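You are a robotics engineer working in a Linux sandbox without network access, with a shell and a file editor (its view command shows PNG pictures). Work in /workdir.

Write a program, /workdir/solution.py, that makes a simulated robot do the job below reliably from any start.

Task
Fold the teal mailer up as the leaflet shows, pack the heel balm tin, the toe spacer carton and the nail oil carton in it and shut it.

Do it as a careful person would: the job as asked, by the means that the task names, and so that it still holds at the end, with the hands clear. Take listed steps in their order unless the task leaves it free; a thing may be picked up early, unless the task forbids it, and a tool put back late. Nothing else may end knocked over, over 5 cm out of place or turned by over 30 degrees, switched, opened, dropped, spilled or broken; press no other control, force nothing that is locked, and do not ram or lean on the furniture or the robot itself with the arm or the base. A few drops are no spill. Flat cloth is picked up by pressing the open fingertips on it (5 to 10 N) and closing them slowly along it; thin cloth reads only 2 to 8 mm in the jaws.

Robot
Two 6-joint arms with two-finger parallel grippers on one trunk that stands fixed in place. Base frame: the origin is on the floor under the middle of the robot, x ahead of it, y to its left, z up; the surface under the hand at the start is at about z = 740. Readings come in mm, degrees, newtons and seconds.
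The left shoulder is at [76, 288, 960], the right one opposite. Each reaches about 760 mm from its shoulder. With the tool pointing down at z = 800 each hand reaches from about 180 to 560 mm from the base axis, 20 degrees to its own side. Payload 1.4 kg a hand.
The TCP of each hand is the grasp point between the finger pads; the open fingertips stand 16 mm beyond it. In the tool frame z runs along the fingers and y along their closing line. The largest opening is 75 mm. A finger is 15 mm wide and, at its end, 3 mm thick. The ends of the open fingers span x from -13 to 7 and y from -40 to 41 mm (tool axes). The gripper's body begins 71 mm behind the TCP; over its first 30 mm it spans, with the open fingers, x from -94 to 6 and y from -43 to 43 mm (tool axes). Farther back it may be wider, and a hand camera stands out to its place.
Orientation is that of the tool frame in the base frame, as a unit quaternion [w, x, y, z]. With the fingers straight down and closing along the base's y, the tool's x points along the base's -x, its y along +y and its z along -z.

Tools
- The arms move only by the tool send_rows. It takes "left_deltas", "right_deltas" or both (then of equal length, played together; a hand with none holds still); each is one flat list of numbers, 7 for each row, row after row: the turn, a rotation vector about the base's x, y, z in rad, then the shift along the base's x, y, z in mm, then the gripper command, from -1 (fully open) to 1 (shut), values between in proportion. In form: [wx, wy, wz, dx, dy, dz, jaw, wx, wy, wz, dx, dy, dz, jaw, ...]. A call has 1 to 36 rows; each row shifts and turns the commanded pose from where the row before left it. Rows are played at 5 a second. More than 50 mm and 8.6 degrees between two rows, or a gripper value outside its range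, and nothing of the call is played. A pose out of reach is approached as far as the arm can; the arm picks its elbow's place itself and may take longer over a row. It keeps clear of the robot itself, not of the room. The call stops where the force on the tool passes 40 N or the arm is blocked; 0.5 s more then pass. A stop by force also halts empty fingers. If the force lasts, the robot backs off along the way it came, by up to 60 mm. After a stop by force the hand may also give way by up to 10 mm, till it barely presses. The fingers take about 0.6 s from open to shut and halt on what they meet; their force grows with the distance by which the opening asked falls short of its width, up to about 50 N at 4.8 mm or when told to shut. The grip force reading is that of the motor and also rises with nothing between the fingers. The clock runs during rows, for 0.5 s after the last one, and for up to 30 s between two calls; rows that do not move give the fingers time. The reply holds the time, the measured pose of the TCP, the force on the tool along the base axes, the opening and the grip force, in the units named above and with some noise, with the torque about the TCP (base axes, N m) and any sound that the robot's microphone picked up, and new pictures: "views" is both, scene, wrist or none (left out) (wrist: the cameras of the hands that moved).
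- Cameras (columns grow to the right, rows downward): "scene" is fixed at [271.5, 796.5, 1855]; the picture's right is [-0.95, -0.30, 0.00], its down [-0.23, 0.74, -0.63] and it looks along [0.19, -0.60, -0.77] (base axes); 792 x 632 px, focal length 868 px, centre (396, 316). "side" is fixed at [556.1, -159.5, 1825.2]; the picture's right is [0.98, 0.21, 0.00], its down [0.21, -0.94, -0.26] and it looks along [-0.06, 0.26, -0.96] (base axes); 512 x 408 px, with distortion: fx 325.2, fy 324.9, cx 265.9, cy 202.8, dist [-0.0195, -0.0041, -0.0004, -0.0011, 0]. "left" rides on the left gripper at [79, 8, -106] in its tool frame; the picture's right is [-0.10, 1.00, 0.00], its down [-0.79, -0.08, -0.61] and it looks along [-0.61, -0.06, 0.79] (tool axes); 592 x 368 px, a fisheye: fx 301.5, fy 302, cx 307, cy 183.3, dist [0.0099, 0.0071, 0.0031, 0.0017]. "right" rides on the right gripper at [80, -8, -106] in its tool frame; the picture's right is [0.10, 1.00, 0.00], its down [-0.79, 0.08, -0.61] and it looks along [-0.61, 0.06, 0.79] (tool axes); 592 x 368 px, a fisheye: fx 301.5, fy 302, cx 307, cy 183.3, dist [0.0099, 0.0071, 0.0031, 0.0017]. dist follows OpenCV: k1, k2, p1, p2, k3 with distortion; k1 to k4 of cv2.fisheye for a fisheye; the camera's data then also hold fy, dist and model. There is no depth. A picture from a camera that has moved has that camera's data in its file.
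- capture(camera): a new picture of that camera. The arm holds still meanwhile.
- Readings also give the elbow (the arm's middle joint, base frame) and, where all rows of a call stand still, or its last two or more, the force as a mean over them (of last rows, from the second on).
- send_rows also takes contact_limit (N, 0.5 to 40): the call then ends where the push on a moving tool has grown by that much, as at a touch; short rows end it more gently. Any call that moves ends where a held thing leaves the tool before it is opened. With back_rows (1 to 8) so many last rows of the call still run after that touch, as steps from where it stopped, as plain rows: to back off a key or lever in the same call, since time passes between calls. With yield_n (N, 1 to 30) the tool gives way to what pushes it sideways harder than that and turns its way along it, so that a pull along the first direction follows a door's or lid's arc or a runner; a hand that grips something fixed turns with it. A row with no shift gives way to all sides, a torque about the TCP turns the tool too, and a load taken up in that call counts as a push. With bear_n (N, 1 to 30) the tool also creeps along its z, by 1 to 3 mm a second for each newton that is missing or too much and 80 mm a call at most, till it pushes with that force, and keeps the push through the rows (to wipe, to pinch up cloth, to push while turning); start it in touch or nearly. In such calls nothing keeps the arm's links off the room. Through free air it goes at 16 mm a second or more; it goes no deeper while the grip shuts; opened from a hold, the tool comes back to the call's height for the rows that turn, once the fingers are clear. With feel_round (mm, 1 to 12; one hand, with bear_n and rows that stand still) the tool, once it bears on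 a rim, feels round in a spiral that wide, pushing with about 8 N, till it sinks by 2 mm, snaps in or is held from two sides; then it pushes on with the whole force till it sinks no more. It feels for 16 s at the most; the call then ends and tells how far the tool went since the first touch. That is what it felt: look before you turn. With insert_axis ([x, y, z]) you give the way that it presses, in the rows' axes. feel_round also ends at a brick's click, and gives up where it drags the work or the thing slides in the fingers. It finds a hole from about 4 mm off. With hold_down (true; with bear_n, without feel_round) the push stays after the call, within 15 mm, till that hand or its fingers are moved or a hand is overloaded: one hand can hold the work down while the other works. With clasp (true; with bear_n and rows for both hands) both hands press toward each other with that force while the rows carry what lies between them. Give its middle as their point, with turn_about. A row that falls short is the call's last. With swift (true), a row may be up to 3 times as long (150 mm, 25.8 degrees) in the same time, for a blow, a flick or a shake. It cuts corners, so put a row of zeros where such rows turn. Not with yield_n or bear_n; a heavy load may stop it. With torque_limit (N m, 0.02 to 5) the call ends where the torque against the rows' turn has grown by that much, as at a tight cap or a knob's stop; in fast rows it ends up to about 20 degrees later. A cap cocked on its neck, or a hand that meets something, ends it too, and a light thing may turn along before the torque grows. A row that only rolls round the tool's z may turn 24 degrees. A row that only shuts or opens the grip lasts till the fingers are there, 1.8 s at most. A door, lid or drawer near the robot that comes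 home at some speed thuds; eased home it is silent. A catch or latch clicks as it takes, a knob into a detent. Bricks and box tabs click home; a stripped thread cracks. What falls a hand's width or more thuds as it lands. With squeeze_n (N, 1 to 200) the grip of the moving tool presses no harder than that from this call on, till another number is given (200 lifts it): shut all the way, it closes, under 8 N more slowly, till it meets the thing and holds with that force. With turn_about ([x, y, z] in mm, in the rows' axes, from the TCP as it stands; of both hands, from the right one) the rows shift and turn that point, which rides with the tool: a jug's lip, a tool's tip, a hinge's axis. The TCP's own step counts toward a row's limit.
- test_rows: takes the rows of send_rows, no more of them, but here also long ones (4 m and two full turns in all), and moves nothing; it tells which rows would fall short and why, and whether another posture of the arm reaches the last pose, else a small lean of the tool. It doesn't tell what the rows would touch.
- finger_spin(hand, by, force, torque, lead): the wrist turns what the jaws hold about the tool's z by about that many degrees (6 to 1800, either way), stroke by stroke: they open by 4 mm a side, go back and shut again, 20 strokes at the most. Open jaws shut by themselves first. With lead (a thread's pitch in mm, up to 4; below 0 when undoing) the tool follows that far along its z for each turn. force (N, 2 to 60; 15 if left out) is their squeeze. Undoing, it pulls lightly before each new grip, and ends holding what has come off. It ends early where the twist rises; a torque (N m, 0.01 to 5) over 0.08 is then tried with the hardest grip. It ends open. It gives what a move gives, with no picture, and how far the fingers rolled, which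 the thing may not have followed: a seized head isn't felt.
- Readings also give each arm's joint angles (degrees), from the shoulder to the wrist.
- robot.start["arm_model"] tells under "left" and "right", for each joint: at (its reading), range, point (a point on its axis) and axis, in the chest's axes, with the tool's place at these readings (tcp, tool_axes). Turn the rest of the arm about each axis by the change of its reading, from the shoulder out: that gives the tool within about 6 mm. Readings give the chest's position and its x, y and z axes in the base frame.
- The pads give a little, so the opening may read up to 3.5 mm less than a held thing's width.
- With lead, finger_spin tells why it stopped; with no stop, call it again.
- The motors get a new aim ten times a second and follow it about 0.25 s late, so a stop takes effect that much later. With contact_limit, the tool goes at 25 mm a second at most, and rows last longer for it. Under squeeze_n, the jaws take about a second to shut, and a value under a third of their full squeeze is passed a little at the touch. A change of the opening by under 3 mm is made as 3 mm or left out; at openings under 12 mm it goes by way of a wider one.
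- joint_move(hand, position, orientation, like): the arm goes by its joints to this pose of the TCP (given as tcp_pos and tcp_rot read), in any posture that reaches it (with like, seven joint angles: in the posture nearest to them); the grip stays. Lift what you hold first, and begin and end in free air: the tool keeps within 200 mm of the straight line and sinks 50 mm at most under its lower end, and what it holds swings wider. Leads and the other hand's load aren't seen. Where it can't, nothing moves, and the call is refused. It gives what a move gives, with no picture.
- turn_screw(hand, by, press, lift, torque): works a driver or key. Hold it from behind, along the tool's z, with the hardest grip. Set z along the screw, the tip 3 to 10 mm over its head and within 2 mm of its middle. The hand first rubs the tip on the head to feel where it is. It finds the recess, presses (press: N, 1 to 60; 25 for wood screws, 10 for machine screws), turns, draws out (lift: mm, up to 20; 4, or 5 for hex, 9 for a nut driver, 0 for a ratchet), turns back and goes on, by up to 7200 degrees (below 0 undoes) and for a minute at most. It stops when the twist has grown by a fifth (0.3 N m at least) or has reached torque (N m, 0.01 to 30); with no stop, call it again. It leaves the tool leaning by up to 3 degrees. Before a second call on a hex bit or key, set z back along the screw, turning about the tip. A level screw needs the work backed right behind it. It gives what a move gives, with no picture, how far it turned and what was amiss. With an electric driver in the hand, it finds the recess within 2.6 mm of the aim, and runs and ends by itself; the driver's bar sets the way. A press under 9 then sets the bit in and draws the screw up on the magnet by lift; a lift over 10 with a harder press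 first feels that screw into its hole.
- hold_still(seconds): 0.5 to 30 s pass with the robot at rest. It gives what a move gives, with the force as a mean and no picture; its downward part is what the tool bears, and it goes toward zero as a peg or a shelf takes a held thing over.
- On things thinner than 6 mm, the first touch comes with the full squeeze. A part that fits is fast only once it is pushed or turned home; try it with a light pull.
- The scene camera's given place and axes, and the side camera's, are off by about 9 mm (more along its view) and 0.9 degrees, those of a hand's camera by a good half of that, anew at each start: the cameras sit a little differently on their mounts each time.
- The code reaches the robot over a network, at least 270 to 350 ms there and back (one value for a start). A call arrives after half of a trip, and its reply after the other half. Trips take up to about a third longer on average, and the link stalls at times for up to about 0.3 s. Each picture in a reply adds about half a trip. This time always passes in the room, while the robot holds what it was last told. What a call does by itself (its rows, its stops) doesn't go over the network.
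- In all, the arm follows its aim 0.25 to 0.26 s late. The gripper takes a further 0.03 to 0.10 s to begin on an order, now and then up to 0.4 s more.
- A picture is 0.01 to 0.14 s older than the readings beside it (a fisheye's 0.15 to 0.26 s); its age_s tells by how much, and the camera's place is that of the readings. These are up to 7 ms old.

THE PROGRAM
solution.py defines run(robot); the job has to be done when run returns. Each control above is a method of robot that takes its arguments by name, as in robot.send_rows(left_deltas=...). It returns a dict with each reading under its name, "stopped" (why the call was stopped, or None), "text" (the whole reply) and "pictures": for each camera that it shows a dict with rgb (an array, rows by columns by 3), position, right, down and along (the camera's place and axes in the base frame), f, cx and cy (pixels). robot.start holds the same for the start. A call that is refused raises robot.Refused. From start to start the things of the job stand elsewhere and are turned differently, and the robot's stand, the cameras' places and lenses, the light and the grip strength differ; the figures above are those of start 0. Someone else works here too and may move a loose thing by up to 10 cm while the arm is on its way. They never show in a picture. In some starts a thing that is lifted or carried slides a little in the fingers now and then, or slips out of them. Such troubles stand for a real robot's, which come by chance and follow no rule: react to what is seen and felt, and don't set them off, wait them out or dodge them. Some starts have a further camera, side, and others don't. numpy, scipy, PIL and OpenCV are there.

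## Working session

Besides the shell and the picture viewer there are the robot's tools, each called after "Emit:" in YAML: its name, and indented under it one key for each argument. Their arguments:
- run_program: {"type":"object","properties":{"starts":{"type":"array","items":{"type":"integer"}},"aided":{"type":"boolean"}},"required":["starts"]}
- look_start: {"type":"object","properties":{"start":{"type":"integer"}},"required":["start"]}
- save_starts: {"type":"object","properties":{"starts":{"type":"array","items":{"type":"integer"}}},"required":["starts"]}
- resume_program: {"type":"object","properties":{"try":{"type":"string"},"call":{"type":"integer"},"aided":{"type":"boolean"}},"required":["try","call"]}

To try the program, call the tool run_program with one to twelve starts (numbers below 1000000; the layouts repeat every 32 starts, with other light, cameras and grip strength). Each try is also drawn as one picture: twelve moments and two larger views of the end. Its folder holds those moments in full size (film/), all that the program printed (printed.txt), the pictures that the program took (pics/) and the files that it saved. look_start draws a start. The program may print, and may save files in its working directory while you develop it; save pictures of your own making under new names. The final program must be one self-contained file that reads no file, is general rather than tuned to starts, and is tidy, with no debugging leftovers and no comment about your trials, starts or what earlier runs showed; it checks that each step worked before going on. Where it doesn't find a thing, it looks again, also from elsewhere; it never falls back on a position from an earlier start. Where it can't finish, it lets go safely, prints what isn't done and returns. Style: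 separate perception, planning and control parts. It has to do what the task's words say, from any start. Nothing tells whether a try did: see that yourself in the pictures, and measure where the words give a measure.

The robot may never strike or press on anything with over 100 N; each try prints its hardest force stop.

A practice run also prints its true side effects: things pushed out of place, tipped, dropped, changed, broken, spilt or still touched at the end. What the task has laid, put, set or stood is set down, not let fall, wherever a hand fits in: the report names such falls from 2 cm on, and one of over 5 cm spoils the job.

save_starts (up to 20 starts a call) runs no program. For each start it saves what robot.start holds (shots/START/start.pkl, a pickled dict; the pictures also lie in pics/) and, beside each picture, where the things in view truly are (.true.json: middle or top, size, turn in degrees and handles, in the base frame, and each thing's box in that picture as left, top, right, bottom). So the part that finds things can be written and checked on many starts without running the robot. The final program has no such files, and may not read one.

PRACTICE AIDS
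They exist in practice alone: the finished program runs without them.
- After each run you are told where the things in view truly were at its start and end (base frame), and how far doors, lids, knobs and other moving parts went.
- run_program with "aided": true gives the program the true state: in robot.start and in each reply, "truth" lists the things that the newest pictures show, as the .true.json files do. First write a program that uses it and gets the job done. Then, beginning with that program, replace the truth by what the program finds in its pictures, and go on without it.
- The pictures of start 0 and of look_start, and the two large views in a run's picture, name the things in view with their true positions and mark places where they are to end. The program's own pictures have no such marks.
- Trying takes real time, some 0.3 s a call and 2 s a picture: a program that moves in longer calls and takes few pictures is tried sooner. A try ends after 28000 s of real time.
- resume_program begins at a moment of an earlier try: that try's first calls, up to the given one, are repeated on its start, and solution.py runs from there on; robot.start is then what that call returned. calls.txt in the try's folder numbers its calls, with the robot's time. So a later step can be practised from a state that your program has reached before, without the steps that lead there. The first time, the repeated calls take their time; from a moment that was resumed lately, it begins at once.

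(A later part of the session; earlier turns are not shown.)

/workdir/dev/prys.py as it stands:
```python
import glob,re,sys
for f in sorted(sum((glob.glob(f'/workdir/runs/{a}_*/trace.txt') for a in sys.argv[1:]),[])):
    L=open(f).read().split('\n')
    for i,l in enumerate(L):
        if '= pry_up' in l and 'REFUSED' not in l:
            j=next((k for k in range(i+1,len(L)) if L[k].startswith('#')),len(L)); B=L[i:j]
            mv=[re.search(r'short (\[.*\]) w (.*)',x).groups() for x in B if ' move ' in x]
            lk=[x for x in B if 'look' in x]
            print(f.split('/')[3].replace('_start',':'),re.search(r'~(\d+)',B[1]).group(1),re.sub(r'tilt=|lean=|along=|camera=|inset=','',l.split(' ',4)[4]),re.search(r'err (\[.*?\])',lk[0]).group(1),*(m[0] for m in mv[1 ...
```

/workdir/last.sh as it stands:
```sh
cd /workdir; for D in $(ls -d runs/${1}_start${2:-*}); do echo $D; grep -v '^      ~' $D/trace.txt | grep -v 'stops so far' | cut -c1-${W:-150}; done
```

Emit:
run_program:
  starts: [1,2,3,4,7,8,9,18]
  aided: true

```text
start 1: the program ran to its end; ended at 297 s after 105 calls; force stops 0; side effects: none; picture: runs/052_start1/film.png
truly, at the start (base frame, mm): teal mailer middle [471.0, 233.0, 741.0], turned -78.0 degrees; heel balm tin middle [454.0, -249.0, 756.0], turned 8.0 degrees; teal mailer inside top [475.0, 234.0, 743.0], turned -78.0 degrees; toe spacer carton middle [435.0, -170.0, 756.0], turned 14.0 degrees; nail oil carton middle [418.0, -97.0, 757.0], turned 19.0 degrees; teal mailer front wall middle [381.0, 213.0, 741.0], turned to 0.0 degrees (shut 90.0, open 0.0); teal mailer right front ear middle [409.0, 89.0, 741.0], turned to -0.0 degrees (shut 90.0, open 0.0); order board middle [436.0, -173.0, 744.0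], turned 14.0 degrees; teal mailer left front ear middle [355.0, 338.0, 741.0], turned to -0.0 degrees (shut 90.0, open 0.0); teal mailer right outer wall middle [500.0, 101.0, 741.0], turned to 0.0 degrees (shut 90.0, open 0.0); teal mailer right wall top middle [507.0, 67.0, 741.0], turned to 0.0 degrees (shut 90.0, open 0.0); teal mailer left outer wall middle [443.0, 365.0, 741.0], turned to 0.0 degrees (shut 90.0, open 0.0); teal mailer right inner wall middle [515.0, 34.0, 741.0], turned to 0.0 degrees (shut 90.0, open 0.0); teal mailer back wall middle [562.0, 253.0, 741.0], turned to -0.0 degrees (shut 90.0, open 0.0); teal mailer left wall top middle [435.0, 399.0, 741.0], turned to 0.0 degrees (shut 90.0, open 0.0); teal mailer right back ear middle [588.0, 128.0, 741.0], turned to 0.0 degrees (shut 90.0, open 0.0)
truly, at the end (base frame, mm): teal mailer middle [400.0, 96.0, 742.0], turned 7.0 degrees; heel balm tin middle [454.0, -249.0, 756.0], turned 8.0 degrees; teal mailer inside top [399.0, 100.0, 743.0], turned 7.0 degrees; toe spacer carton middle [435.0, -170.0, 756.0], turned 14.0 degrees; nail oil carton middle [418.0, -97.0, 757.0], turned 19.0 degrees; teal mailer tuck flap middle [398.0, 111.0, 943.0], turned to 1.4 degrees (shut 90.0, open 0.0); teal mailer lid middle [394.0, 141.0, 861.0], turned to 24.5 degrees (shut 90.0, open 0.0); teal mailer left lid wing middle [280.0, 127.0, 862.0], turned to -0.0 degrees (shut 90.0, open 0.0); teal mailer right lid wing middle [507.0, 162.0, 864.0], turned to -19.0 degrees (shut 90.0, open 0.0); teal mailer back wall middle [392.0, 159.0, 773.0], turned to 85.7 degrees (shut 90.0, open 0.0); teal mailer left back ear middle [265.0, 146.0, 771.0], turned to -4.8 degrees (shut 90.0, open 0.0); order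 board middle [436.0, -173.0, 744.0], turned 14.0 degrees; teal mailer right back ear middle [518.0, 177.0, 771.0], turned to -4.8 degrees (shut 90.0, open 0.0); teal mailer left outer wall middle [266.0, 80.0, 742.0], turned to 0.0 degrees (shut 90.0, open 0.0); teal mailer left wall top middle [231.0, 75.0, 741.0], turned to -0.7 degrees (shut 90.0, open 0.0); teal mailer left inner wall middle [197.0, 71.0, 741.0], turned to -0.5 degrees (shut 90.0, open 0.0)
truly, parts that move: teal mailer front wall turns from 90 (shut) to 0 (open) degrees: 0 at the start, 0 to 144.4 on the way, 59 at the end; teal mailer right front ear turns from 90 (shut) to 0 (open) degrees: -0 at the start, -13.6 to -0 on the way, -4.7 at the end; teal mailer left front ear turns from 90 (shut) to 0 (open) degrees: -0 at the start, -13.6 to -0 on the way, -5.2 at the end; teal mailer right outer wall turns from 90 (shut) to 0 (open) degrees: 0 at the start, 0 to 1.1 on the way, -0 at the end; teal mailer right wall top turns from 90 (shut) to 0 (open) degrees: 0 at the start, -0.3 to 0 on the way, 0 at the end; teal mailer left outer wall turns from 90 (shut) to 0 (open) degrees: 0 at the start, 0 to 0.5 on the way, 0 at the end; teal mailer right inner wall turns from 90 (shut) to 0 (open) degrees: 0 at the start, 0 to 0.3 on the way, 0.1 at the end; teal mailer back wall turns from 90 (shut) to 0 (open) degrees: -0 at the start, -0.1 to 144.2 on the way, 85.7 at the end
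fold in the left ears: the left arm finds no free way
fold in the left ears: the left arm finds no free way
fold in the left ears: the left arm finds no free way
fold in the left ears: the left arm finds no free way
fold in the left ears: the left arm finds no free way
fold in the left ears: the left arm finds no free way
fold in the left ears: the left arm finds no free way
stopped
wall 10:24:42 10:36:01 calls 105 time 214.5 real 678

start 2: the program ran to its end; ended at 681 s after 267 calls; force stops 0; side effects: parcel front is still touched; picture: runs/052_start2/film.png
truly, at the start (base frame, mm): teal mailer middle [306.0, 136.0, 741.0], turned -75.0 degrees; heel balm tin middle [518.0, -147.0, 756.0], turned 95.0 degrees; teal mailer inside top [310.0, 137.0, 743.0], turned -75.0 degrees; toe spacer carton middle [438.0, -162.0, 756.0], turned 101.0 degrees; nail oil carton middle [364.0, -176.0, 757.0], turned 106.0 degrees; teal mailer right inner wall middle [361.0, -61.0, 741.0], turned to 0.0 degrees (shut 90.0, open 0.0); teal mailer front wall middle [217.0, 111.0, 741.0], turned to 0.0 degrees (shut 90.0, open 0.0); order board middle [441.0, -161.0, 744.0], turned 100.0 degrees; teal mailer right wall top middle [352.0, -28.0, 741.0], turned to 0.0 degrees (shut 90.0, open 0.0); teal mailer right front ear middle [252.0, -12.0, 741.0], turned to -0.0 degrees (shut 90.0, open 0.0); teal mailer right outer wall middle [342.0, 5.0, 741.0], turned to 0.0 degrees (shut 90.0, open 0.0); teal mailer left front ear middle [184.0, 234.0, 741.0], turned to -0.0 degrees (shut 90.0, open 0.0); teal mailer back wall middle [396.0, 160.0, 741.0], turned to -0.0 degrees (shut 90.0, open 0.0); teal mailer left outer wall middle [271.0, 266.0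, 741.0], turned to 0.0 degrees (shut 90.0, open 0.0); teal mailer right back ear middle [429.0, 37.0, 741.0], turned to 0.0 degrees (shut 90.0, open 0.0); teal mailer left wall top middle [261.0, 299.0, 741.0], turned to 0.0 degrees (shut 90.0, open 0.0)
truly, at the end (base frame, mm): teal mailer middle [372.0, 175.0, 742.0], turned -92.0 degrees; heel balm tin middle [518.0, -147.0, 756.0], turned 95.0 degrees; teal mailer inside top [376.0, 175.0, 743.0], turned -92.0 degrees; toe spacer carton middle [438.0, -162.0, 756.0], turned 101.0 degrees; nail oil carton middle [364.0, -176.0, 757.0], turned 106.0 degrees; teal mailer left front ear middle [339.0, 280.0, 775.0], turned to 83.2 degrees (shut 90.0, open 0.0); teal mailer front wall middle [307.0, 178.0, 773.0], turned to 83.5 degrees (shut 90.0, open 0.0); teal mailer left outer wall middle [378.0, 310.0, 742.0], turned to 0.7 degrees (shut 90.0, open 0.0); teal mailer left back ear middle [424.0, 278.0, 779.0], turned to 78.5 degrees (shut 90.0, open 0.0); teal mailer left wall top middle [380.0, 345.0, 742.0], turned to -0.0 degrees (shut 90.0, open 0.0); teal mailer back wall middle [445.0, 172.0, 771.0], turned to 69.3 degrees (shut 90.0, open 0.0); teal mailer left lid wing middle [443.0, 288.0, 858.0], turned to 1.2 degrees (shut 90.0, open 0.0); teal mailer left inner wall middle [381.0, 379.0, 743.0], turned to 0.1 degrees (shut 90.0, open 0.0); teal mailer lid middle [438.0, 172.0, 858.0], turned to 38.0 degrees (shut 90.0, open 0.0); teal mailer right front ear middle [331.0, 77.0, 775.0], turned to 90.1 degrees (shut 90.0, open 0.0); teal mailer right back ear middle [415.0, 70.0, 779.0], turned to 82.6 degrees (shut 90.0, open 0.0)
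truly, parts that move: teal mailer right inner wall turns from 90 (shut) to 0 (open) degrees: 0 at the start, 0 to 0.3 on the way, 0.2 at the end; teal mailer front wall turns from 90 (shut) to 0 (open) degrees: 0 at the start, 0 to 144.5 on the way, 83.5 at the end; teal mailer right wall top turns from 90 (shut) to 0 (open) degrees: 0 at the start, -0.3 to 0 on the way, -0.2 at the end; teal mailer right front ear turns from 90 (shut) to 0 (open) degrees: -0 at the start, -13.7 to 171.8 on the way, 90.1 at the end; teal mailer right outer wall turns from 90 (shut) to 0 (open) degrees: 0 at the start, 0 to 2.4 on the way, 0.7 at the end; teal mailer left front ear turns from 90 (shut) to 0 (open) degrees: -0 at the start, -13.7 to 160 on the way, 83.2 at the end; teal mailer back wall turns from 90 (shut) to 0 (open) degrees: -0 at the start, -0.1 to 119.1 on the way, 69.3 at the end; teal mailer left outer wall turns from 90 (shut) to 0 (open) degrees: 0 at the start, 0 to 1.2 on the way, 0.7 at the end
fold up the back wall: the left arm was stopped: out of reach
stopped
wall 10:25:06 10:52:57 calls 267 time 679.9 real 1672

start 3: the program ran to its end; ended at 822 s after 347 calls; force stops 1, the hardest at 41 N; side effects: parcel front is still touched; picture: runs/052_start3/film.png
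truly, at the start (base frame, mm): teal mailer middle [405.0, 256.0, 741.0], turned -127.0 degrees; heel balm tin middle [262.0, -85.0, 756.0], turned -100.0 degrees; teal mailer inside top [408.0, 254.0, 743.0], turned -127.0 degrees; toe spacer carton middle [342.0, -93.0, 756.0], turned -95.0 degrees; nail oil carton middle [417.0, -100.0, 757.0], turned -90.0 degrees; order board middle [339.0, -92.0, 744.0], turned -95.0 degrees; teal mailer front wall middle [331.0, 311.0, 741.0], turned to 0.0 degrees (shut 90.0, open 0.0); teal mailer right front ear middle [256.0, 208.0, 741.0], turned to -0.0 degrees (shut 90.0, open 0.0); teal mailer right outer wall middle [325.0, 148.0, 741.0], turned to 0.0 degrees (shut 90.0, open 0.0); teal mailer right inner wall middle [284.0, 92.0, 741.0], turned to 0.0 degrees (shut 90.0, open 0.0); teal mailer right wall top middle [304.0, 120.0, 741.0], turned to 0.0 degrees (shut 90.0, open 0.0); teal mailer right back ear middle [403.0, 99.0, 741.0], turned to 0.0 degrees (shut 90.0, open 0.0); teal mailer right lid wing middle [485.0, 53.0, 741.0], turned to 0.0 degrees (shut 90.0, open 0.0); teal mailer left front ear middle [407.0, 413.0, 741.0], turned to -0.0 degrees (shut 90.0, open 0.0); teal mailer back wall middle [480.0, 201.0, 741.0], turned to -0.0 degrees (shut 90.0, open 0.0); teal mailer left outer wall middle [486.0, 364.0, 741.0], turned to 0.0 degrees (shut 90.0, open 0.0)
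truly, at the end (base frame, mm): teal mailer middle [404.0, 90.0, 742.0], turned -95.0 degrees; heel balm tin middle [261.0, -88.0, 756.0], turned -103.0 degrees; teal mailer inside top [408.0, 89.0, 743.0], turned -95.0 degrees; toe spacer carton middle [342.0, -98.0, 756.0], turned -97.0 degrees; nail oil carton middle [417.0, -103.0, 757.0], turned -93.0 degrees; teal mailer right front ear middle [361.0, -7.0, 771.0], turned to 89.6 degrees (shut 90.0, open 0.0); teal mailer front wall middle [343.0, 95.0, 773.0], turned to 90.8 degrees (shut 90.0, open 0.0); teal mailer right inner wall middle [395.0, -6.0, 774.0], turned to 93.0 degrees (shut 90.0, open 0.0); teal mailer right outer wall middle [395.0, -14.0, 773.0], turned to 89.6 degrees (shut 90.0, open 0.0); teal mailer right wall top middle [395.0, -10.0, 805.0], turned to 86.3 degrees (shut 90.0, open 0.0); teal mailer back wall middle [466.0, 84.0, 773.0], turned to 89.4 degrees (shut 90.0, open 0.0); order board middle [339.0, -98.0, 744.0], turned -98.0 degrees; teal mailer right lid wing middle [439.0, -30.0, 863.0], turned to -0.2 degrees (shut 90.0, open 0.0); teal mailer lid middle [450.0, 85.0, 862.0], turned to 16.6 degrees (shut 90.0, open 0.0); teal mailer left front ear middle [380.0, 195.0, 771.0], turned to 83.5 degrees (shut 90.0, open 0.0); teal mailer left back ear middle [448.0, 189.0, 772.0], turned to 82.4 degrees (shut 90.0, open 0.0)
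truly, parts that move: teal mailer front wall turns from 90 (shut) to 0 (open) degrees: 0 at the start, 0 to 143.8 on the way, 90.8 at the end; teal mailer right front ear turns from 90 (shut) to 0 (open) degrees: -0 at the start, -12.4 to 170.2 on the way, 89.6 at the end; teal mailer right outer wall turns from 90 (shut) to 0 (open) degrees: 0 at the start, -0.3 to 90.4 on the way, 89.6 at the end; teal mailer right inner wall turns from 90 (shut) to 0 (open) degrees: 0 at the start, -1.2 to 106.5 on the way, 93 at the end; teal mailer right wall top turns from 90 (shut) to 0 (open) degrees: 0 at the start, -0.2 to 94.3 on the way, 86.3 at the end; teal mailer right back ear turns from 90 (shut) to 0 (open) degrees: 0 at the start, -28.6 to 154.2 on the way, 89.5 at the end; teal mailer right lid wing turns from 90 (shut) to 0 (open) degrees: 0 at the start, -0.2 to 1.2 on the way, -0.2 at the end; teal mailer left front ear turns from 90 (shut) to 0 (open) degrees: -0 at the start, -12.4 to 160.5 on the way, 83.5 at the end
lock the right side wall: there is no room to stand back wall
lock the left side wall: the left arm was stopped: stopped in row 12 (left hand): the force on the tool passed its limit at 41 N (the readings are from after the stop); the commanded pose is now the measured one
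stopped
wall 10:24:42 11:00:45 calls 347 time 820.8 real 2163

start 4: the program ran to its end; ended at 706 s after 273 calls; force stops 0; side effects: parcel front is still touched; picture: runs/052_start4/film.png
truly, at the start (base frame, mm): teal mailer middle [448.0, 195.0, 741.0], turned -105.0 degrees; heel balm tin middle [447.0, -228.0, 756.0], turned -54.0 degrees; teal mailer inside top [452.0, 194.0, 743.0], turned -105.0 degrees; toe spacer carton middle [507.0, -174.0, 756.0], turned -49.0 degrees; nail oil carton middle [564.0, -125.0, 757.0], turned -44.0 degrees; teal mailer front wall middle [359.0, 220.0, 741.0], turned to 0.0 degrees (shut 90.0, open 0.0); teal mailer right front ear middle [326.0, 96.0, 741.0], turned to -0.0 degrees (shut 90.0, open 0.0); teal mailer right outer wall middle [413.0, 65.0, 741.0], turned to 0.0 degrees (shut 90.0, open 0.0); teal mailer right wall top middle [403.0, 31.0, 741.0], turned to 0.0 degrees (shut 90.0, open 0.0); teal mailer left front ear middle [393.0, 342.0, 741.0], turned to -0.0 degrees (shut 90.0, open 0.0); teal mailer right inner wall middle [394.0, -2.0, 741.0], turned to 0.0 degrees (shut 90.0, open 0.0); teal mailer right back ear middle [503.0, 48.0, 741.0], turned to 0.0 degrees (shut 90.0, open 0.0); teal mailer back wall middle [538.0, 170.0, 741.0], turned to -0.0 degrees (shut 90.0, open 0.0); teal mailer left outer wall middle [484.0, 325.0, 741.0], turned to 0.0 degrees (shut 90.0, open 0.0); teal mailer left wall top middle [493.0, 359.0, 741.0], turned to 0.0 degrees (shut 90.0, open 0.0); teal mailer left back ear middle [570.0, 294.0, 741.0], turned to 0.0 degrees (shut 90.0, open 0.0)
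truly, at the end (base frame, mm): teal mailer middle [403.0, 100.0, 742.0], turned -95.0 degrees; heel balm tin middle [447.0, -228.0, 756.0], turned -54.0 degrees; teal mailer inside top [406.0, 100.0, 743.0], turned -95.0 degrees; toe spacer carton middle [508.0, -175.0, 756.0], turned -49.0 degrees; nail oil carton middle [564.0, -125.0, 757.0], turned -43.0 degrees; teal mailer left front ear middle [375.0, 200.0, 773.0], turned to 95.2 degrees (shut 90.0, open 0.0); teal mailer front wall middle [339.0, 105.0, 773.0], turned to 86.5 degrees (shut 90.0, open 0.0); teal mailer left outer wall middle [414.0, 235.0, 742.0], turned to 0.1 degrees (shut 90.0, open 0.0); teal mailer left back ear middle [457.0, 196.0, 779.0], turned to 89.7 degrees (shut 90.0, open 0.0); teal mailer left wall top middle [416.0, 269.0, 742.0], turned to -0.1 degrees (shut 90.0, open 0.0); teal mailer back wall middle [475.0, 94.0, 771.0], turned to 69.3 degrees (shut 90.0, open 0.0); teal mailer left lid wing middle [472.0, 210.0, 857.0], turned to 1.2 degrees (shut 90.0, open 0.0); teal mailer lid middle [463.0, 95.0, 856.0], turned to 43.1 degrees (shut 90.0, open 0.0); teal mailer left inner wall middle [419.0, 303.0, 742.0], turned to -0.1 degrees (shut 90.0, open 0.0); teal mailer right front ear middle [358.0, 3.0, 773.0], turned to 88.2 degrees (shut 90.0, open 0.0); teal mailer tuck flap middle [443.0, 97.0, 939.0], turned to -26.9 degrees (shut 90.0, open 0.0)
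truly, parts that move: teal mailer front wall turns from 90 (shut) to 0 (open) degrees: 0 at the start, 0 to 144.3 on the way, 86.5 at the end; teal mailer right front ear turns from 90 (shut) to 0 (open) degrees: -0 at the start, -13.6 to 168.3 on the way, 88.2 at the end; teal mailer right outer wall turns from 90 (shut) to 0 (open) degrees: 0 at the start, 0 to 2.6 on the way, 0.1 at the end; teal mailer right wall top turns from 90 (shut) to 0 (open) degrees: 0 at the start, -0.3 to 0.3 on the way, -0.1 at the end; teal mailer left front ear turns from 90 (shut) to 0 (open) degrees: -0 at the start, -13.5 to 172 on the way, 95.2 at the end; teal mailer right inner wall turns from 90 (shut) to 0 (open) degrees: 0 at the start, 0 to 0.3 on the way, 0.2 at the end; teal mailer right back ear turns from 90 (shut) to 0 (open) degrees: 0 at the start, -1.5 to 162.7 on the way, 84.5 at the end; teal mailer back wall turns from 90 (shut) to 0 (open) degrees: -0 at the start, -0.1 to 117.7 on the way, 69.3 at the end
fold in the left ears: the mailer has moved
fold in the left ears: the mailer has moved
lock the right side wall: there is no room to stand back wall
stopped
wall 10:25:08 10:53:37 calls 273 time 704.1 real 1709

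start 7: the program ran to its end; ended at 297 s after 118 calls; force stops 0; side effects: none; picture: runs/052_start7/film.png
truly, at the start (base frame, mm): teal mailer middle [374.0, 121.0, 741.0], turned -104.0 degrees; heel balm tin middle [421.0, -224.0, 756.0], turned -153.0 degrees; teal mailer inside top [378.0, 120.0, 743.0], turned -104.0 degrees; toe spacer carton middle [464.0, -293.0, 756.0], turned -148.0 degrees; nail oil carton middle [504.0, -356.0, 757.0], turned -143.0 degrees; teal mailer right front ear middle [255.0, 19.0, 741.0], turned to -0.0 degrees (shut 90.0, open 0.0); teal mailer front wall middle [284.0, 143.0, 741.0], turned to 0.0 degrees (shut 90.0, open 0.0); teal mailer right outer wall middle [342.0, -10.0, 741.0], turned to 0.0 degrees (shut 90.0, open 0.0); teal mailer right wall top middle [334.0, -44.0, 741.0], turned to 0.0 degrees (shut 90.0, open 0.0); teal mailer right inner wall middle [326.0, -77.0, 741.0], turned to 0.0 degrees (shut 90.0, open 0.0); teal mailer right back ear middle [433.0, -24.0, 741.0], turned to 0.0 degrees (shut 90.0, open 0.0); teal mailer back wall middle [465.0, 99.0, 741.0], turned to -0.0 degrees (shut 90.0, open 0.0); teal mailer left front ear middle [315.0, 267.0, 741.0], turned to -0.0 degrees (shut 90.0, open 0.0); teal mailer left outer wall middle [406.0, 252.0, 741.0], turned to 0.0 degrees (shut 90.0, open 0.0); teal mailer left wall top middle [414.0, 286.0, 741.0], turned to 0.0 degrees (shut 90.0, open 0.0); teal mailer right lid wing middle [527.0, -35.0, 741.0], turned to 0.0 degrees (shut 90.0, open 0.0)
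truly, at the end (base frame, mm): teal mailer middle [382.0, 48.0, 741.0], turned 3.0 degrees; heel balm tin middle [421.0, -224.0, 756.0], turned -153.0 degrees; teal mailer inside top [381.0, 52.0, 743.0], turned 3.0 degrees; toe spacer carton middle [464.0, -293.0, 756.0], turned -148.0 degrees; nail oil carton middle [504.0, -356.0, 757.0], turned -143.0 degrees; order board middle [463.0, -290.0, 744.0], turned -148.0 degrees; teal mailer tuck flap middle [381.0, 64.0, 946.0], turned to 1.2 degrees (shut 90.0, open 0.0); teal mailer lid middle [379.0, 90.0, 862.0], turned to 15.4 degrees (shut 90.0, open 0.0); teal mailer left lid wing middle [264.0, 83.0, 863.0], turned to -0.0 degrees (shut 90.0, open 0.0); teal mailer right lid wing middle [494.0, 98.0, 863.0], turned to -4.5 degrees (shut 90.0, open 0.0); teal mailer back wall middle [378.0, 108.0, 773.0], turned to 91.7 degrees (shut 90.0, open 0.0); teal mailer left back ear middle [252.0, 111.0, 772.0], turned to -21.8 degrees (shut 90.0, open 0.0); teal mailer right back ear middle [503.0, 126.0, 772.0], turned to -21.7 degrees (shut 90.0, open 0.0); teal mailer left front ear middle [259.0, -37.0, 767.0], turned to -5.0 degrees (shut 90.0, open 0.0); teal mailer front wall middle [386.0, -28.0, 769.0], turned to 63.1 degrees (shut 90.0, open 0.0); teal mailer left outer wall middle [247.0, 40.0, 742.0], turned to 0.0 degrees (shut 90.0, open 0.0)
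truly, parts that move: teal mailer right front ear turns from 90 (shut) to 0 (open) degrees: -0 at the start, -13.2 to -0 on the way, -3.9 at the end; teal mailer front wall turns from 90 (shut) to 0 (open) degrees: 0 at the start, 0 to 144.2 on the way, 63.1 at the end; teal mailer right outer wall turns from 90 (shut) to 0 (open) degrees: 0 at the start, -0.4 to 0.3 on the way, 0 at the end; teal mailer right wall top turns from 90 (shut) to 0 (open) degrees: 0 at the start, -0.3 to 0 on the way, -0 at the end; teal mailer right inner wall turns from 90 (shut) to 0 (open) degrees: 0 at the start, 0 to 0.4 on the way, 0 at the end; teal mailer right back ear turns from 90 (shut) to 0 (open) degrees: 0 at the start, -43.5 to 1.3 on the way, -21.7 at the end; teal mailer back wall turns from 90 (shut) to 0 (open) degrees: -0 at the start, -0.1 to 152.8 on the way, 91.7 at the end; teal mailer left front ear turns from 90 (shut) to 0 (open) degrees: -0 at the start, -13.2 to -0 on the way, -5 at the end
fold in the left ears: the left arm finds no free way
fold in the left ears: the left arm finds no free way
fold in the left ears: the left arm finds no free way
fold in the left ears: the left arm finds no free way
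fold in the left ears: the left arm finds no free way
fold in the left ears: the left arm finds no free way
fold in the left ears: the left arm finds no free way
stopped
wall 10:25:06 10:36:50 calls 118 time 232.4 real 704

start 8: the program ran to its end; ended at 1108 s after 475 calls; force stops 1, the hardest at 48 N; side effects: pc board was pushed out of place; picture: runs/052_start8/film.png
truly, at the start (base frame, mm): teal mailer middle [355.0, 279.0, 741.0], turned -89.0 degrees; heel balm tin middle [345.0, -125.0, 756.0], turned -76.0 degrees; teal mailer inside top [359.0, 279.0, 743.0], turned -89.0 degrees; toe spacer carton middle [421.0, -98.0, 756.0], turned -70.0 degrees; nail oil carton middle [492.0, -73.0, 757.0], turned -65.0 degrees; teal mailer front wall middle [262.0, 278.0, 741.0], turned to 0.0 degrees (shut 90.0, open 0.0); teal mailer back wall middle [448.0, 280.0, 741.0], turned to -0.0 degrees (shut 90.0, open 0.0); teal mailer left outer wall middle [353.0, 414.0, 741.0], turned to 0.0 degrees (shut 90.0, open 0.0); teal mailer left front ear middle [262.0, 405.0, 741.0], turned to 0.0 degrees (shut 90.0, open 0.0); teal mailer right outer wall middle [356.0, 144.0, 741.0], turned to 0.0 degrees (shut 90.0, open 0.0); teal mailer right front ear middle [264.0, 150.0, 741.0], turned to 0.0 degrees (shut 90.0, open 0.0); teal mailer left wall top middle [353.0, 448.0, 741.0], turned to 0.0 degrees (shut 90.0, open 0.0); teal mailer left back ear middle [445.0, 407.0, 741.0], turned to 0.0 degrees (shut 90.0, open 0.0); teal mailer right wall top middle [356.0, 109.0, 741.0], turned to 0.0 degrees (shut 90.0, open 0.0); teal mailer right back ear middle [448.0, 152.0, 741.0], turned to 0.0 degrees (shut 90.0, open 0.0);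 teal mailer left inner wall middle [352.0, 483.0, 741.0], turned to 0.0 degrees (shut 90.0, open 0.0)
truly, at the end (base frame, mm): teal mailer middle [392.0, 111.0, 741.0], turned -84.0 degrees; heel balm tin middle [387.0, 114.0, 752.0], turned -149.0 degrees; teal mailer inside top [396.0, 112.0, 743.0], turned -84.0 degrees; toe spacer carton middle [388.0, 57.0, 751.0], turned 6.0 degrees; nail oil carton middle [375.0, 164.0, 752.0], turned -173.0 degrees; teal mailer left wall top middle [382.0, 211.0, 805.0], turned to 89.7 degrees (shut 90.0, open 0.0); teal mailer left front ear middle [348.0, 208.0, 772.0], turned to 89.5 degrees (shut 90.0, open 0.0); teal mailer left outer wall middle [382.0, 214.0, 773.0], turned to 89.6 degrees (shut 90.0, open 0.0); teal mailer left lid wing middle [383.0, 203.0, 779.0], turned to 89.1 degrees (shut 90.0, open 0.0); teal mailer left inner wall middle [383.0, 207.0, 774.0], turned to 89.7 degrees (shut 90.0, open 0.0); teal mailer left back ear middle [415.0, 214.0, 771.0], turned to 89.6 degrees (shut 90.0, open 0.0); teal mailer lid middle [392.0, 111.0, 802.0], turned to 91.0 degrees (shut 90.0, open 0.0); teal mailer front wall middle [330.0, 105.0, 773.0], turned to 89.2 degrees (shut 90.0, open 0.0); teal mailer tuck flap middle [333.0, 105.0, 772.0], turned to 88.6 degrees (shut 90.0, open 0.0); order board middle [444.0, -145.0, 744.0], turned -79.0 degrees; teal mailer back wall middle [453.0, 117.0, 773.0], turned to 91.2 degrees (shut 90.0, open 0.0)
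truly, parts that move: teal mailer front wall turns from 90 (shut) to 0 (open) degrees: 0 at the start, 0 to 144.4 on the way, 89.2 at the end; teal mailer back wall turns from 90 (shut) to 0 (open) degrees: -0 at the start, -0.8 to 160.6 on the way, 91.2 at the end; teal mailer left outer wall turns from 90 (shut) to 0 (open) degrees: 0 at the start, -0.4 to 90.4 on the way, 89.6 at the end; teal mailer left front ear turns from 90 (shut) to 0 (open) degrees: 0 at the start, -13.5 to 172 on the way, 89.5 at the end; teal mailer right outer wall turns from 90 (shut) to 0 (open) degrees: 0 at the start, 0 to 90.4 on the way, 89.6 at the end; teal mailer right front ear turns from 90 (shut) to 0 (open) degrees: 0 at the start, -13.5 to 167.3 on the way, 89.5 at the end; teal mailer left wall top turns from 90 (shut) to 0 (open) degrees: 0 at the start, -0.1 to 99 on the way, 89.7 at the end; teal mailer left back ear turns from 90 (shut) to 0 (open) degrees: 0 at the start, -68.8 to 160.4 on the way, 89.6 at the end
fold in the left ears: the left fingers stand 0 mm apart, not 0 to 9
lock the right side wall: the right arm was stopped: out of reach
letting go: the right arm was stopped: out of reach
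letting go: the right arm was stopped: out of reach
letting go: the right arm was stopped: out of reach
lock the left side wall: the left arm was stopped: stopped in row 8 (left hand): the force on the tool passed its limit at 48 N (the readings are from after the stop); the commanded pose is now the measured one
UNDONE []
wall 10:25:08 11:06:33 calls 475 time 1106.1 real 2485

start 9: the program ran to its end; ended at 444 s after 156 calls; force stops 0; side effects: none; picture: runs/052_start9/film.png
truly, at the start (base frame, mm): teal mailer middle [471.0, 69.0, 741.0], turned -57.0 degrees; heel balm tin middle [597.0, -354.0, 756.0], turned 59.0 degrees; teal mailer inside top [475.0, 71.0, 743.0], turned -57.0 degrees; toe spacer carton middle [524.0, -320.0, 756.0], turned 65.0 degrees; nail oil carton middle [456.0, -287.0, 757.0], turned 70.0 degrees; teal mailer left front ear middle [325.0, 125.0, 741.0], turned to -0.0 degrees (shut 90.0, open 0.0); teal mailer front wall middle [394.0, 18.0, 741.0], turned to 0.0 degrees (shut 90.0, open 0.0); teal mailer left outer wall middle [398.0, 181.0, 741.0], turned to 0.0 degrees (shut 90.0, open 0.0); teal mailer left wall top middle [378.0, 211.0, 741.0], turned to 0.0 degrees (shut 90.0, open 0.0); teal mailer right front ear middle [465.0, -88.0, 741.0], turned to -0.0 degrees (shut 90.0, open 0.0); teal mailer left inner wall middle [360.0, 239.0, 741.0], turned to 0.0 degrees (shut 90.0, open 0.0); teal mailer right outer wall middle [545.0, -44.0, 741.0], turned to 0.0 degrees (shut 90.0, open 0.0); teal mailer left back ear middle [478.0, 225.0, 741.0], turned to 0.0 degrees (shut 90.0, open 0.0); teal mailer back wall middle [549.0, 120.0, 741.0], turned to -0.0 degrees (shut 90.0, open 0.0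); teal mailer right wall top middle [565.0, -74.0, 741.0], turned to 0.0 degrees (shut 90.0, open 0.0); teal mailer right inner wall middle [583.0, -102.0, 741.0], turned to 0.0 degrees (shut 90.0, open 0.0)
truly, at the end (base frame, mm): teal mailer middle [396.0, 83.0, 741.0], turned -7.0 degrees; heel balm tin middle [597.0, -354.0, 756.0], turned 59.0 degrees; teal mailer inside top [397.0, 87.0, 743.0], turned -7.0 degrees; toe spacer carton middle [524.0, -320.0, 756.0], turned 65.0 degrees; nail oil carton middle [456.0, -287.0, 757.0], turned 70.0 degrees; teal mailer left lid wing middle [291.0, 179.0, 831.0], turned to -1.3 degrees (shut 90.0, open 0.0); teal mailer tuck flap middle [401.0, 127.0, 908.0], turned to -10.7 degrees (shut 90.0, open 0.0); teal mailer lid middle [406.0, 166.0, 830.0], turned to 84.9 degrees (shut 90.0, open 0.0); teal mailer left back ear middle [280.0, 184.0, 759.0], turned to -0.1 degrees (shut 90.0, open 0.0); order board middle [526.0, -321.0, 744.0], turned 65.0 degrees; teal mailer back wall middle [406.0, 170.0, 760.0], turned to 35.2 degrees (shut 90.0, open 0.0); teal mailer right lid wing middle [521.0, 152.0, 831.0], turned to -1.3 degrees (shut 90.0, open 0.0); teal mailer left outer wall middle [262.0, 99.0, 741.0], turned to -0.0 degrees (shut 90.0, open 0.0); teal mailer left wall top middle [228.0, 103.0, 741.0], turned to -1.0 degrees (shut 90.0, open 0.0); teal mailer left inner wall middle [193.0, 107.0, 740.0], turned to -0.8 degrees (shut 90.0, open 0.0); teal mailer right back ear middle [533.0, 154.0, 759.0], turned to 1.1 degrees (shut 90.0, open 0.0)
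truly, parts that move: teal mailer left front ear turns from 90 (shut) to 0 (open) degrees: -0 at the start, -13.7 to -0 on the way, -4.3 at the end; teal mailer front wall turns from 90 (shut) to 0 (open) degrees: 0 at the start, 0 to 144.7 on the way, 54.2 at the end; teal mailer left outer wall turns from 90 (shut) to 0 (open) degrees: 0 at the start, 0 to 0.5 on the way, -0 at the end; teal mailer left wall top turns from 90 (shut) to 0 (open) degrees: 0 at the start, -1.1 to 0 on the way, -1 at the end; teal mailer right front ear turns from 90 (shut) to 0 (open) degrees: -0 at the start, -13.7 to -0 on the way, -2.9 at the end; teal mailer left inner wall turns from 90 (shut) to 0 (open) degrees: 0 at the start, -0.8 to 0 on the way, -0.8 at the end; teal mailer right outer wall turns from 90 (shut) to 0 (open) degrees: 0 at the start, -0.1 to 0.8 on the way, 0 at the end; teal mailer left back ear turns from 90 (shut) to 0 (open) degrees: 0 at the start, -0.1 to 0.5 on the way, -0.1 at the end
stopped
wall 10:24:43 10:40:06 calls 156 time 442.4 real 923

start 18: the program ran to its end; ended at 850 s after 357 calls; force stops 0; side effects: none; picture: runs/052_start18/film.png
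truly, at the start (base frame, mm): teal mailer middle [464.0, 138.0, 741.0], turned -92.0 degrees; heel balm tin middle [558.0, -162.0, 756.0], turned 170.0 degrees; teal mailer inside top [468.0, 138.0, 743.0], turned -92.0 degrees; toe spacer carton middle [551.0, -243.0, 756.0], turned 175.0 degrees; nail oil carton middle [545.0, -317.0, 757.0], turned -180.0 degrees; teal mailer right front ear middle [368.0, 14.0, 741.0], turned to 0.0 degrees (shut 90.0, open 0.0); teal mailer front wall middle [372.0, 142.0, 741.0], turned to 0.0 degrees (shut 90.0, open 0.0); teal mailer right outer wall middle [459.0, 3.0, 741.0], turned to 0.0 degrees (shut 90.0, open 0.0); teal mailer left front ear middle [377.0, 269.0, 741.0], turned to 0.0 degrees (shut 90.0, open 0.0); teal mailer right wall top middle [458.0, -31.0, 741.0], turned to 0.0 degrees (shut 90.0, open 0.0); teal mailer right inner wall middle [457.0, -66.0, 741.0], turned to 0.0 degrees (shut 90.0, open 0.0); teal mailer left outer wall middle [469.0, 273.0, 741.0], turned to 0.0 degrees (shut 90.0, open 0.0); teal mailer right back ear middle [551.0, 8.0, 741.0], turned to 0.0 degrees (shut 90.0, open 0.0); teal mailer back wall middle [557.0, 135.0, 741.0], turned to -0.0 degrees (shut 90.0, open 0.0); teal mailer left wall top middle [471.0, 308.0, 741.0], turned to 0.0 degrees (shut 90.0, open 0.0); teal mailer left inner wall middle [472.0, 342.0, 741.0], turned to 0.0 degrees (shut 90.0, open 0.0)
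truly, at the end (base frame, mm): teal mailer middle [427.0, 70.0, 741.0], turned -91.0 degrees; heel balm tin middle [558.0, -162.0, 756.0], turned 170.0 degrees; teal mailer inside top [431.0, 70.0, 743.0], turned -91.0 degrees; toe spacer carton middle [551.0, -243.0, 756.0], turned 175.0 degrees; nail oil carton middle [545.0, -317.0, 757.0], turned -180.0 degrees; teal mailer left lid wing middle [475.0, 185.0, 863.0], turned to -1.3 degrees (shut 90.0, open 0.0); teal mailer left inner wall middle [430.0, 249.0, 775.0], turned to 57.0 degrees (shut 90.0, open 0.0); teal mailer left front ear middle [395.0, 171.0, 771.0], turned to 88.8 degrees (shut 90.0, open 0.0); teal mailer left wall top middle [430.0, 240.0, 743.0], turned to 21.8 degrees (shut 90.0, open 0.0); teal mailer tuck flap middle [446.0, 70.0, 946.0], turned to 0.1 degrees (shut 90.0, open 0.0); teal mailer left outer wall middle [429.0, 205.0, 742.0], turned to 0.1 degrees (shut 90.0, open 0.0); teal mailer left back ear middle [464.0, 175.0, 772.0], turned to 79.9 degrees (shut 90.0, open 0.0); teal mailer lid middle [472.0, 70.0, 862.0], turned to 18.5 degrees (shut 90.0, open 0.0); order board middle [551.0, -240.0, 744.0], turned 175.0 degrees; teal mailer right lid wing middle [476.0, -45.0, 865.0], turned to -15.3 degrees (shut 90.0, open 0.0); teal mailer front wall middle [366.0, 71.0, 773.0], turned to 90.5 degrees (shut 90.0, open 0.0)
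truly, parts that move: teal mailer right front ear turns from 90 (shut) to 0 (open) degrees: 0 at the start, -13.4 to 168.3 on the way, 89.6 at the end; teal mailer front wall turns from 90 (shut) to 0 (open) degrees: 0 at the start, 0 to 144.3 on the way, 90.5 at the end; teal mailer right outer wall turns from 90 (shut) to 0 (open) degrees: 0 at the start, 0 to 90.4 on the way, 89.7 at the end; teal mailer left front ear turns from 90 (shut) to 0 (open) degrees: 0 at the start, -13.4 to 168.9 on the way, 88.8 at the end; teal mailer right wall top turns from 90 (shut) to 0 (open) degrees: 0 at the start, -0.2 to 80.4 on the way, 77.1 at the end; teal mailer right inner wall turns from 90 (shut) to 0 (open) degrees: 0 at the start, 0 to 109.6 on the way, 102.1 at the end; teal mailer left outer wall turns from 90 (shut) to 0 (open) degrees: 0 at the start, -19.7 to 62.6 on the way, 0.1 at the end; teal mailer right back ear turns from 90 (shut) to 0 (open) degrees: 0 at the start, -16.2 to 157.4 on the way, 89.6 at the end
lock the right side wall: there is no room to stand back wall
lock the left side wall: the tabs do not click home
lock the left side wall: there is no room to raise side wall
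lock the left side wall: the right arm was stopped: out of reach
lock the left side wall: the left arm was stopped: out of reach
letting go: the right arm finds no free way
lock the left side wall: there is no room to raise side wall
stopped
wall 10:24:43 11:00:05 calls 357 time 848.2 real 2122
```

```bash
cd /workdir && sh last.sh 052 1 | head -42; python3 dev/prys.py 052
```

```text
runs/052_start1
# find the things @0 t=0 real=20
   [5] look lr 0.97 [471 233 12] err [-2 -2 -0]  
   [5] spot True toe  [433 -179 3] top 25 q 0.35 true [435 -170 756] 14.0 tilt 0
   [5] spot True nail [417 -105 9] top 26 q 0.36 true [418 -97 757] 19.0 tilt 0
   [5] spot True heel [452 -251 -26] top 25 q 0.43 true [454 -249 756] 8.0 tilt 0
   [8] look lr 0.97 [471 233 12] err [-2 -2 -0]  
# fold up the front wall @8 t=15 real=56
 = pry_up Lik=5@9/15 lean=33 along=25 tilt=43 left camera=1 inset=4 
   [11] look l 0.96 [471 233 12] err [-2 -2 -0]  
   [20] look lr 0.96 [467 232 12] err [-2 -2 -0] fr=17(-0) 
# fold up the front wall @20 t=52 real=117
 = carry Rik=9@0/24 lean=10 along=0 tilt=13 left camera=1 [395 130 82]
   [23] look l 0.95 [467 232 12] err [-0 -1 -0]  
   [33] look lr 0.95 moved[5 19 -1] [402 151 81] err [-2 -2 -0]  
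# fold up the front wall @33 t=89 real=212
 = set_front_wall Rik=9@0/25 lean=4 along=45 tilt=20 left camera=1 angle=150 
   [36] look l 0.96 [402 151 82] err [-0 -0 -1] fr=45(-2) 
   [45] look lr 0.95 [401 156 81] err [0 0 -0] LFE=-5(+4) 
# fold up the back wall @45 t=121 real=280
 = pin_for_lid Rbox=10@8/9 u=-18 v=-191 lean_u=-50 lean_v=17 camera=122 
   [48] look r 0.93 [401 156 81] err [0 0 -1] fr=76(+0) RFE=-5(+2) 
 = lift_lid Lbox=13@13/21 lean=0 azimuth=185 push=8 
   [52] look l 0.92 [401 156 81] err [2 1 -1]  
   [59] look lr 0.94 moved[1 -42 13] [403 113 94] err [1 1 -0]  
# fold up the back wall @59 t=153 real=345
 = lift_lid Rbox=7@0/21 lean=-2 azimuth=185 push=9 
   [62] look l 0.93 [403 113 94] err [1 1 -0]  
   [69] look lr 0.91 moved[5 -13 4] [408 100 98] err [2 1 -1] ba=13(-0) 
# fold up the back wall @69 t=176 real=398
 = set_back_wall Rbox=-16@20/29 first_lean=20 last_lean=10 first_along=30 last_along=22 angle=155 
   [72] look l 0.68 [408 100 98] err [2 1 -1]  
   [84] look lr 0.86 moved[-8 -5 -1] [400 96 97] err [2 -0 -0] ba=86(+14) li=24(-21) LBE=-5(-8) RBE=-5(-5) RW=-19(+21) 
# fold in the left ears @84 t=214 real=491
 = carry Lik=7@0/28 lean=11 along=-70 tilt=5 left camera=1 [370 210 -6]
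fold in the left ears: the left arm finds no free way
   [87] look lr 0.86 [400 96 97] err [1 -1 -0] ba=86(+12) li=24(-19) LBE=-5(-8) RW=-19(+21) tu=1(+6) 
# fold in the left ears @87 t=214 real=522
 = carry Lik=5@0/27 lean=7 along=-56 tilt=6 left camera=1 [370 210 -6]
fold in the left ears: the left arm finds no free way
   [90] look lr 0.87 [400 96 97] err [-0 -2 -0] ba=86(+10) li=24(-16) LBE=-5(-7) RW=-19(+21) tu=1(+7) 
# fold in the left ears @90 t=214 real=541
052:1 9 33 25 43 left 1 4  [-2 -2 -0] [4 -4 -3] 59.2 59.2 ['17']
052:18 9 35 -66 40 left 1 4  [2 -4 -0] [-2 -1 -2] 63.8 63.5 ['18']
052:2 19 7 -66 47 left 1 4  [1 -3 -1] [4 -1 -3] 60.8 57.2 ['20']
052:3 9 3 -50 48 left -1 4  [-6 2 0] [2 1 -2] 63.6 63.3 ['18']
052:4 9 24 -75 40 left 1 4  [-11 10 1] [3 -2 2] 62.3 58.4 ['14']
052:7 9 -3 62 45 left -1 4  [1 -2 -0] [5 -1 -2] 61.0 60.5 ['16']
052:8 19 -14 -52 46 left 1 4  [8 1 -0] [0 -1 -3] 61.7 61.0 ['4']
052:8 34 -17 -61 46 left 1 2  [7 0 -0] [-6 3 -2] 67.1 66.8 ['26']
052:9 9 10 50 48 left 1 4  [3 -0 -0] [1 -2 0] 65.6 65.3 []
052:9 21 4 50 48 left 1 2  [3 -1 -0] [0 -3 1] 62.1 61.8 []
```

```bash
cd /workdir && for s in 2 3 4 7 8 9 18; do sh last.sh 052 $s | sed -n '/# fold up the back/,/# fold in the left/p' | grep -v "^#" | grep -v "pin_for\|lift_lid" | cut -c1-130; echo; done
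```

```text
   [59] look r 0.95 [401 117 84] err [1 -5 -1] fr=76(-2) RFE=-5(+3) 
   [63] look l 0.93 [401 117 84] err [1 -4 -1]  
   [70] look lr 0.95 moved[0 -40 12] [403 76 96] err [-0 -4 -1]  
   [73] look l 0.94 [403 76 96] err [0 -5 -1]  
   [80] look lr 0.95 moved[4 -16 5] [407 61 101] err [0 -5 -1]  
   [83] look l 0.94 [407 61 101] err [0 -5 -1]  
   [90] look lr 0.93 moved[3 -10 3] [410 51 104] err [-0 -5 -1] ba=14(-0) 
 = set_back_wall Rbox=-15@20/29 first_lean=13 last_lean=10 first_along=24 last_along=22 angle=155 
   TEXT 91 ["left hand out of reach, approached as far as the arm can: row 8 (row 8: the arm would meet the robot's body; short by
fold up the back wall: the left arm was stopped: out of reach
   [99] look lr 0.60 [405 53 103] err [1 -4 -1] fr=75(+18) ba=14(-15) LFE=-5(+1) TILT 14
 = carry Rik=13@0/25 lean=10 along=0 tilt=13 left camera=1 [395 90 82]
   [102] look l 0.80 moved[-3 -14 -3] [402 44 100] err [1 -9 -1] fr=73(+6) ba=14(-15) TILT 7
   [112] look lr 0.61 [396 94 84] err [2 -1 -1] ba=14(-17) TILT 14
   [115] look r 0.66 [396 95 84] err [2 -1 -1] fr=70(+17) ba=14(-16) RBE=1(-6) TILT 14
   [119] look l 0.90 [396 93 84] err [2 -4 -1] fr=70(+7) 
   [126] look lr 0.93 moved[4 -20 6] [401 73 90] err [1 -4 -1]  
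 = set_back_wall Rbox=-16@21/29 first_lean=20 last_lean=10 first_along=30 last_along=22 angle=158 
   [129] look l 0.80 [401 73 90] err [2 -4 -1]  
   [145] look lr 0.60 [400 73 90] err [1 -4 -1] ba=71(+16) li=49(-49) LBE=0(-16) RBE=1(-6) tu=-29(+32) 

   [48] look r 0.85 [404 185 83] err [-6 3 0] RFE=-4(+0) 
   [52] look l 0.84 [403 185 83] err [-6 4 0]  
   [59] look lr 0.91 moved[-0 -27 8] [403 158 90] err [-6 4 0] ba=4(-1) 
   [62] look l 0.87 [403 158 90] err [-5 4 0]  
   [69] look lr 0.90 moved[1 -6 2] [404 152 92] err [-6 4 0] ba=16(+0) 
 = set_back_wall Rbox=-6@0/29 first_lean=20 last_lean=10 first_along=30 last_along=22 angle=155 
   [72] look l 0.76 [404 152 92] err [-6 4 0]  
   [84] look lr 0.78 moved[-19 -124 -11] [383 26 80] err [-4 6 1] fr=69(+8) ba=82(+7) li=20(-17) LBE=-11(-4) TILT 4

   [50] look r 0.72 [430 125 83] err [-14 11 1] fr=76(-1) RFE=-5(+2) 
   [54] look l 0.87 [428 124 84] err [-10 10 1] fr=61(-1) TILT 2
   [61] look lr 0.82 [426 117 87] err [-9 11 1] ba=16(+0) TILT 3
 = set_back_wall Rbox=-3@21/29 first_lean=20 last_lean=10 first_along=30 last_along=22 angle=155 
   [64] look l 0.77 [426 117 87] err [-9 13 1] fr=58(-3) TILT 3
   [73] look lr 0.69 moved[-23 1 -7] [404 116 80] err [-10 15 0] ba=53(+29) li=54(-53) LBE=0(-8) tu=-27(+29) 
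   [77] look r 0.72 [404 116 80] err [-6 17 0] fr=58(-6) ba=53(+37) li=54(-53) tu=-27(+28) 
 = set_back_wall Rbox=8@8/17 first_lean=20 last_lean=10 first_along=30 last_along=22 angle=158 
   [81] look l 0.72 [404 116 80] err [-7 17 1] ba=53(+44) li=54(-53) LBE=0(-8) tu=-27(+28) 
   [96] look lr 0.70 [404 116 80] err [-7 14 1] ba=71(+21) li=56(-56) tu=-27(+27) 

   [48] look r 0.94 [396 125 80] err [-0 -1 -0] fr=76(-2) RFE=-5(+2) 
   [52] look l 0.92 [396 125 80] err [0 -0 -0]  
   [59] look lr 0.95 moved[-3 -32 10] [394 94 90] err [0 -0 -1]  
   [62] look l 0.94 [394 94 90] err [0 -0 -1]  
   [69] look lr 0.95 moved[1 -27 8] [394 67 97] err [1 -0 -0] ba=5(-1) 
   [72] look l 0.92 [394 67 97] err [1 -0 -0]  
   [79] look lr 0.94 moved[3 -9 3] [397 58 100] err [1 -0 -0] ba=15(-0) 
 = set_back_wall Rbox=-12@20/29 first_lean=16 last_lean=10 first_along=27 last_along=22 angle=155 
   TEXT 80 ["left hand out of reach, approached as far as the arm can: row 8 (row 8: the arm would meet the robot's body; short by
   [83] look l 0.94 [397 58 100] err [1 -1 -0]  
   [97] look lr 0.87 moved[-16 -10 -7] [381 48 93] err [1 -1 0] fr=63(+15) ba=92(+8) li=15(-13) LBE=-22(-1) RBE=-22(-4) RW=-4(+3) 

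   [77] look r 0.89 [386 172 86] err [7 -0 -0] RFE=-5(+2) 
   [81] look l 0.87 [387 171 86] err [8 0 -0]  
   [89] look lr 0.90 moved[-0 -13 4] [387 158 90] err [8 0 -0] ba=6(-1) 
   [93] look l 0.85 [387 158 90] err [8 0 -0]  
   [101] look lr 0.90 moved[-1 -14 4] [387 145 94] err [8 -1 -0] ba=14(+0) 
 = set_back_wall Rbox=7@21/29 first_lean=18 last_lean=9 first_along=30 last_along=22 angle=155 
   [105] look l 0.81 [387 145 94] err [8 0 -0]  
   [118] look lr 0.82 moved[-20 -21 -1] [368 125 93] err [7 -1 -1] ba=88(+1) LBE=-35(-1) RBE=-35(-1) 

   [60] look r 0.91 [397 110 83] err [1 -3 -1] fr=76(+1) RFE=-6(+2) 
   [64] look l 0.93 [397 110 83] err [2 -3 -1]  
   [71] look lr 0.95 moved[-1 -38 12] [397 72 95] err [1 -4 -1]  
   [74] look l 0.91 [397 72 95] err [2 -4 -1]  
   [81] look lr 0.95 moved[4 -14 4] [401 58 99] err [2 -4 -1] ba=13(-1) 
 = set_back_wall Rbox=-14@20/29 first_lean=19 last_lean=10 first_along=29 last_along=22 angle=155 
   [84] look l 0.85 [401 58 99] err [1 -3 -1]  
   [96] look lr 0.58 [402 54 100] err [2 -3 -1] fr=59(+0) ba=32(-1) li=83(-83) LFE=-4(-1) tu=-6(+9) 
 = carry Lik=11@0/25 lean=10 along=0 tilt=13 right camera=1 [395 90 82]
   [99] look r 0.73 [402 54 100] err [1 -3 -1] li=83(-83) tu=-6(+9) 
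   [109] look lr 0.54 moved[3 -10 0] [396 83 83] err [2 -2 -1] ba=27(+1) li=81(-81) tu=-6(+8) 
   [112] look r 0.66 [396 83 83] err [1 -4 -1] fr=76(+2) li=81(-80) tu=-6(+8) 
 = set_back_wall Rbox=8@19/27 first_lean=17 last_lean=8 first_along=30 last_along=22 angle=158 
   [117] look l 0.55 [396 83 83] err [2 -3 -1] li=81(-79) 
   [125] look lr 0.56 [396 83 83] err [2 -4 -1] ba=32(+0) li=84(-83) tu=-6(+10) 
   [128] look r 0.70 [396 83 83] err [1 -3 -1] fr=59(+2) li=84(-83) tu=-6(+10) 
 = set_back_wall Rbox=-1@18/27 first_lean=19 last_lean=9 first_along=30 last_along=22 angle=161 
   [132] look l 0.68 [396 83 83] err [1 -3 -1] ba=32(+21) li=84(-83) RW=-1(+6) tu=-6(+10) 
   [141] look lr 0.57 [396 83 83] err [2 -2 -1] ba=35(+20) li=85(-85) RBE=1(-17) RW=-1(+9) tu=-11(+14) 
   [144] look r 0.75 [396 83 83] err [2 -1 -1] fr=54(-0) ba=35(+20) li=85(-84) RBE=1(-19) RW=-1(+10) tu=-11(+16) 
 = set_back_wall Rbox=1@14/24 first_lean=18 last_lean=10 first_along=30 last_along=22 angle=161 
   [148] look l 0.66 [396 83 83] err [3 -1 -1] ba=35(+20) li=85(-85) RBE=1(-18) RW=-1(+11) tu=-11(+16) 
   [156] look lr 0.58 [396 83 83] err [3 -0 -1] ba=35(+19) li=85(-84) RBE=1(-16) RW=-1(+11) tu=-11(+16) 
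stopped
wall 10:24:43 10:40:06 calls 156 time 442.4 real 923

   [48] look r 0.96 [461 120 86] err [4 -2 -0] fr=76(+1) RFE=-5(+1) 
   [52] look l 0.92 [457 124 85] err [4 -3 -0] fr=72(+2) 
   [59] look lr 0.96 moved[-0 -8 3] [456 116 88] err [5 -2 -0] ba=14(-0) 
 = set_back_wall Rbox=-2@21/29 first_lean=20 last_lean=10 first_along=30 last_along=22 angle=155 
   [62] look l 0.87 [456 116 88] err [5 -2 -1]  
   [73] look lr 0.89 [456 116 88] err [5 -2 -1] ba=83(+13) li=23(-20) LBE=-5(-6) RW=-16(+16) 
```

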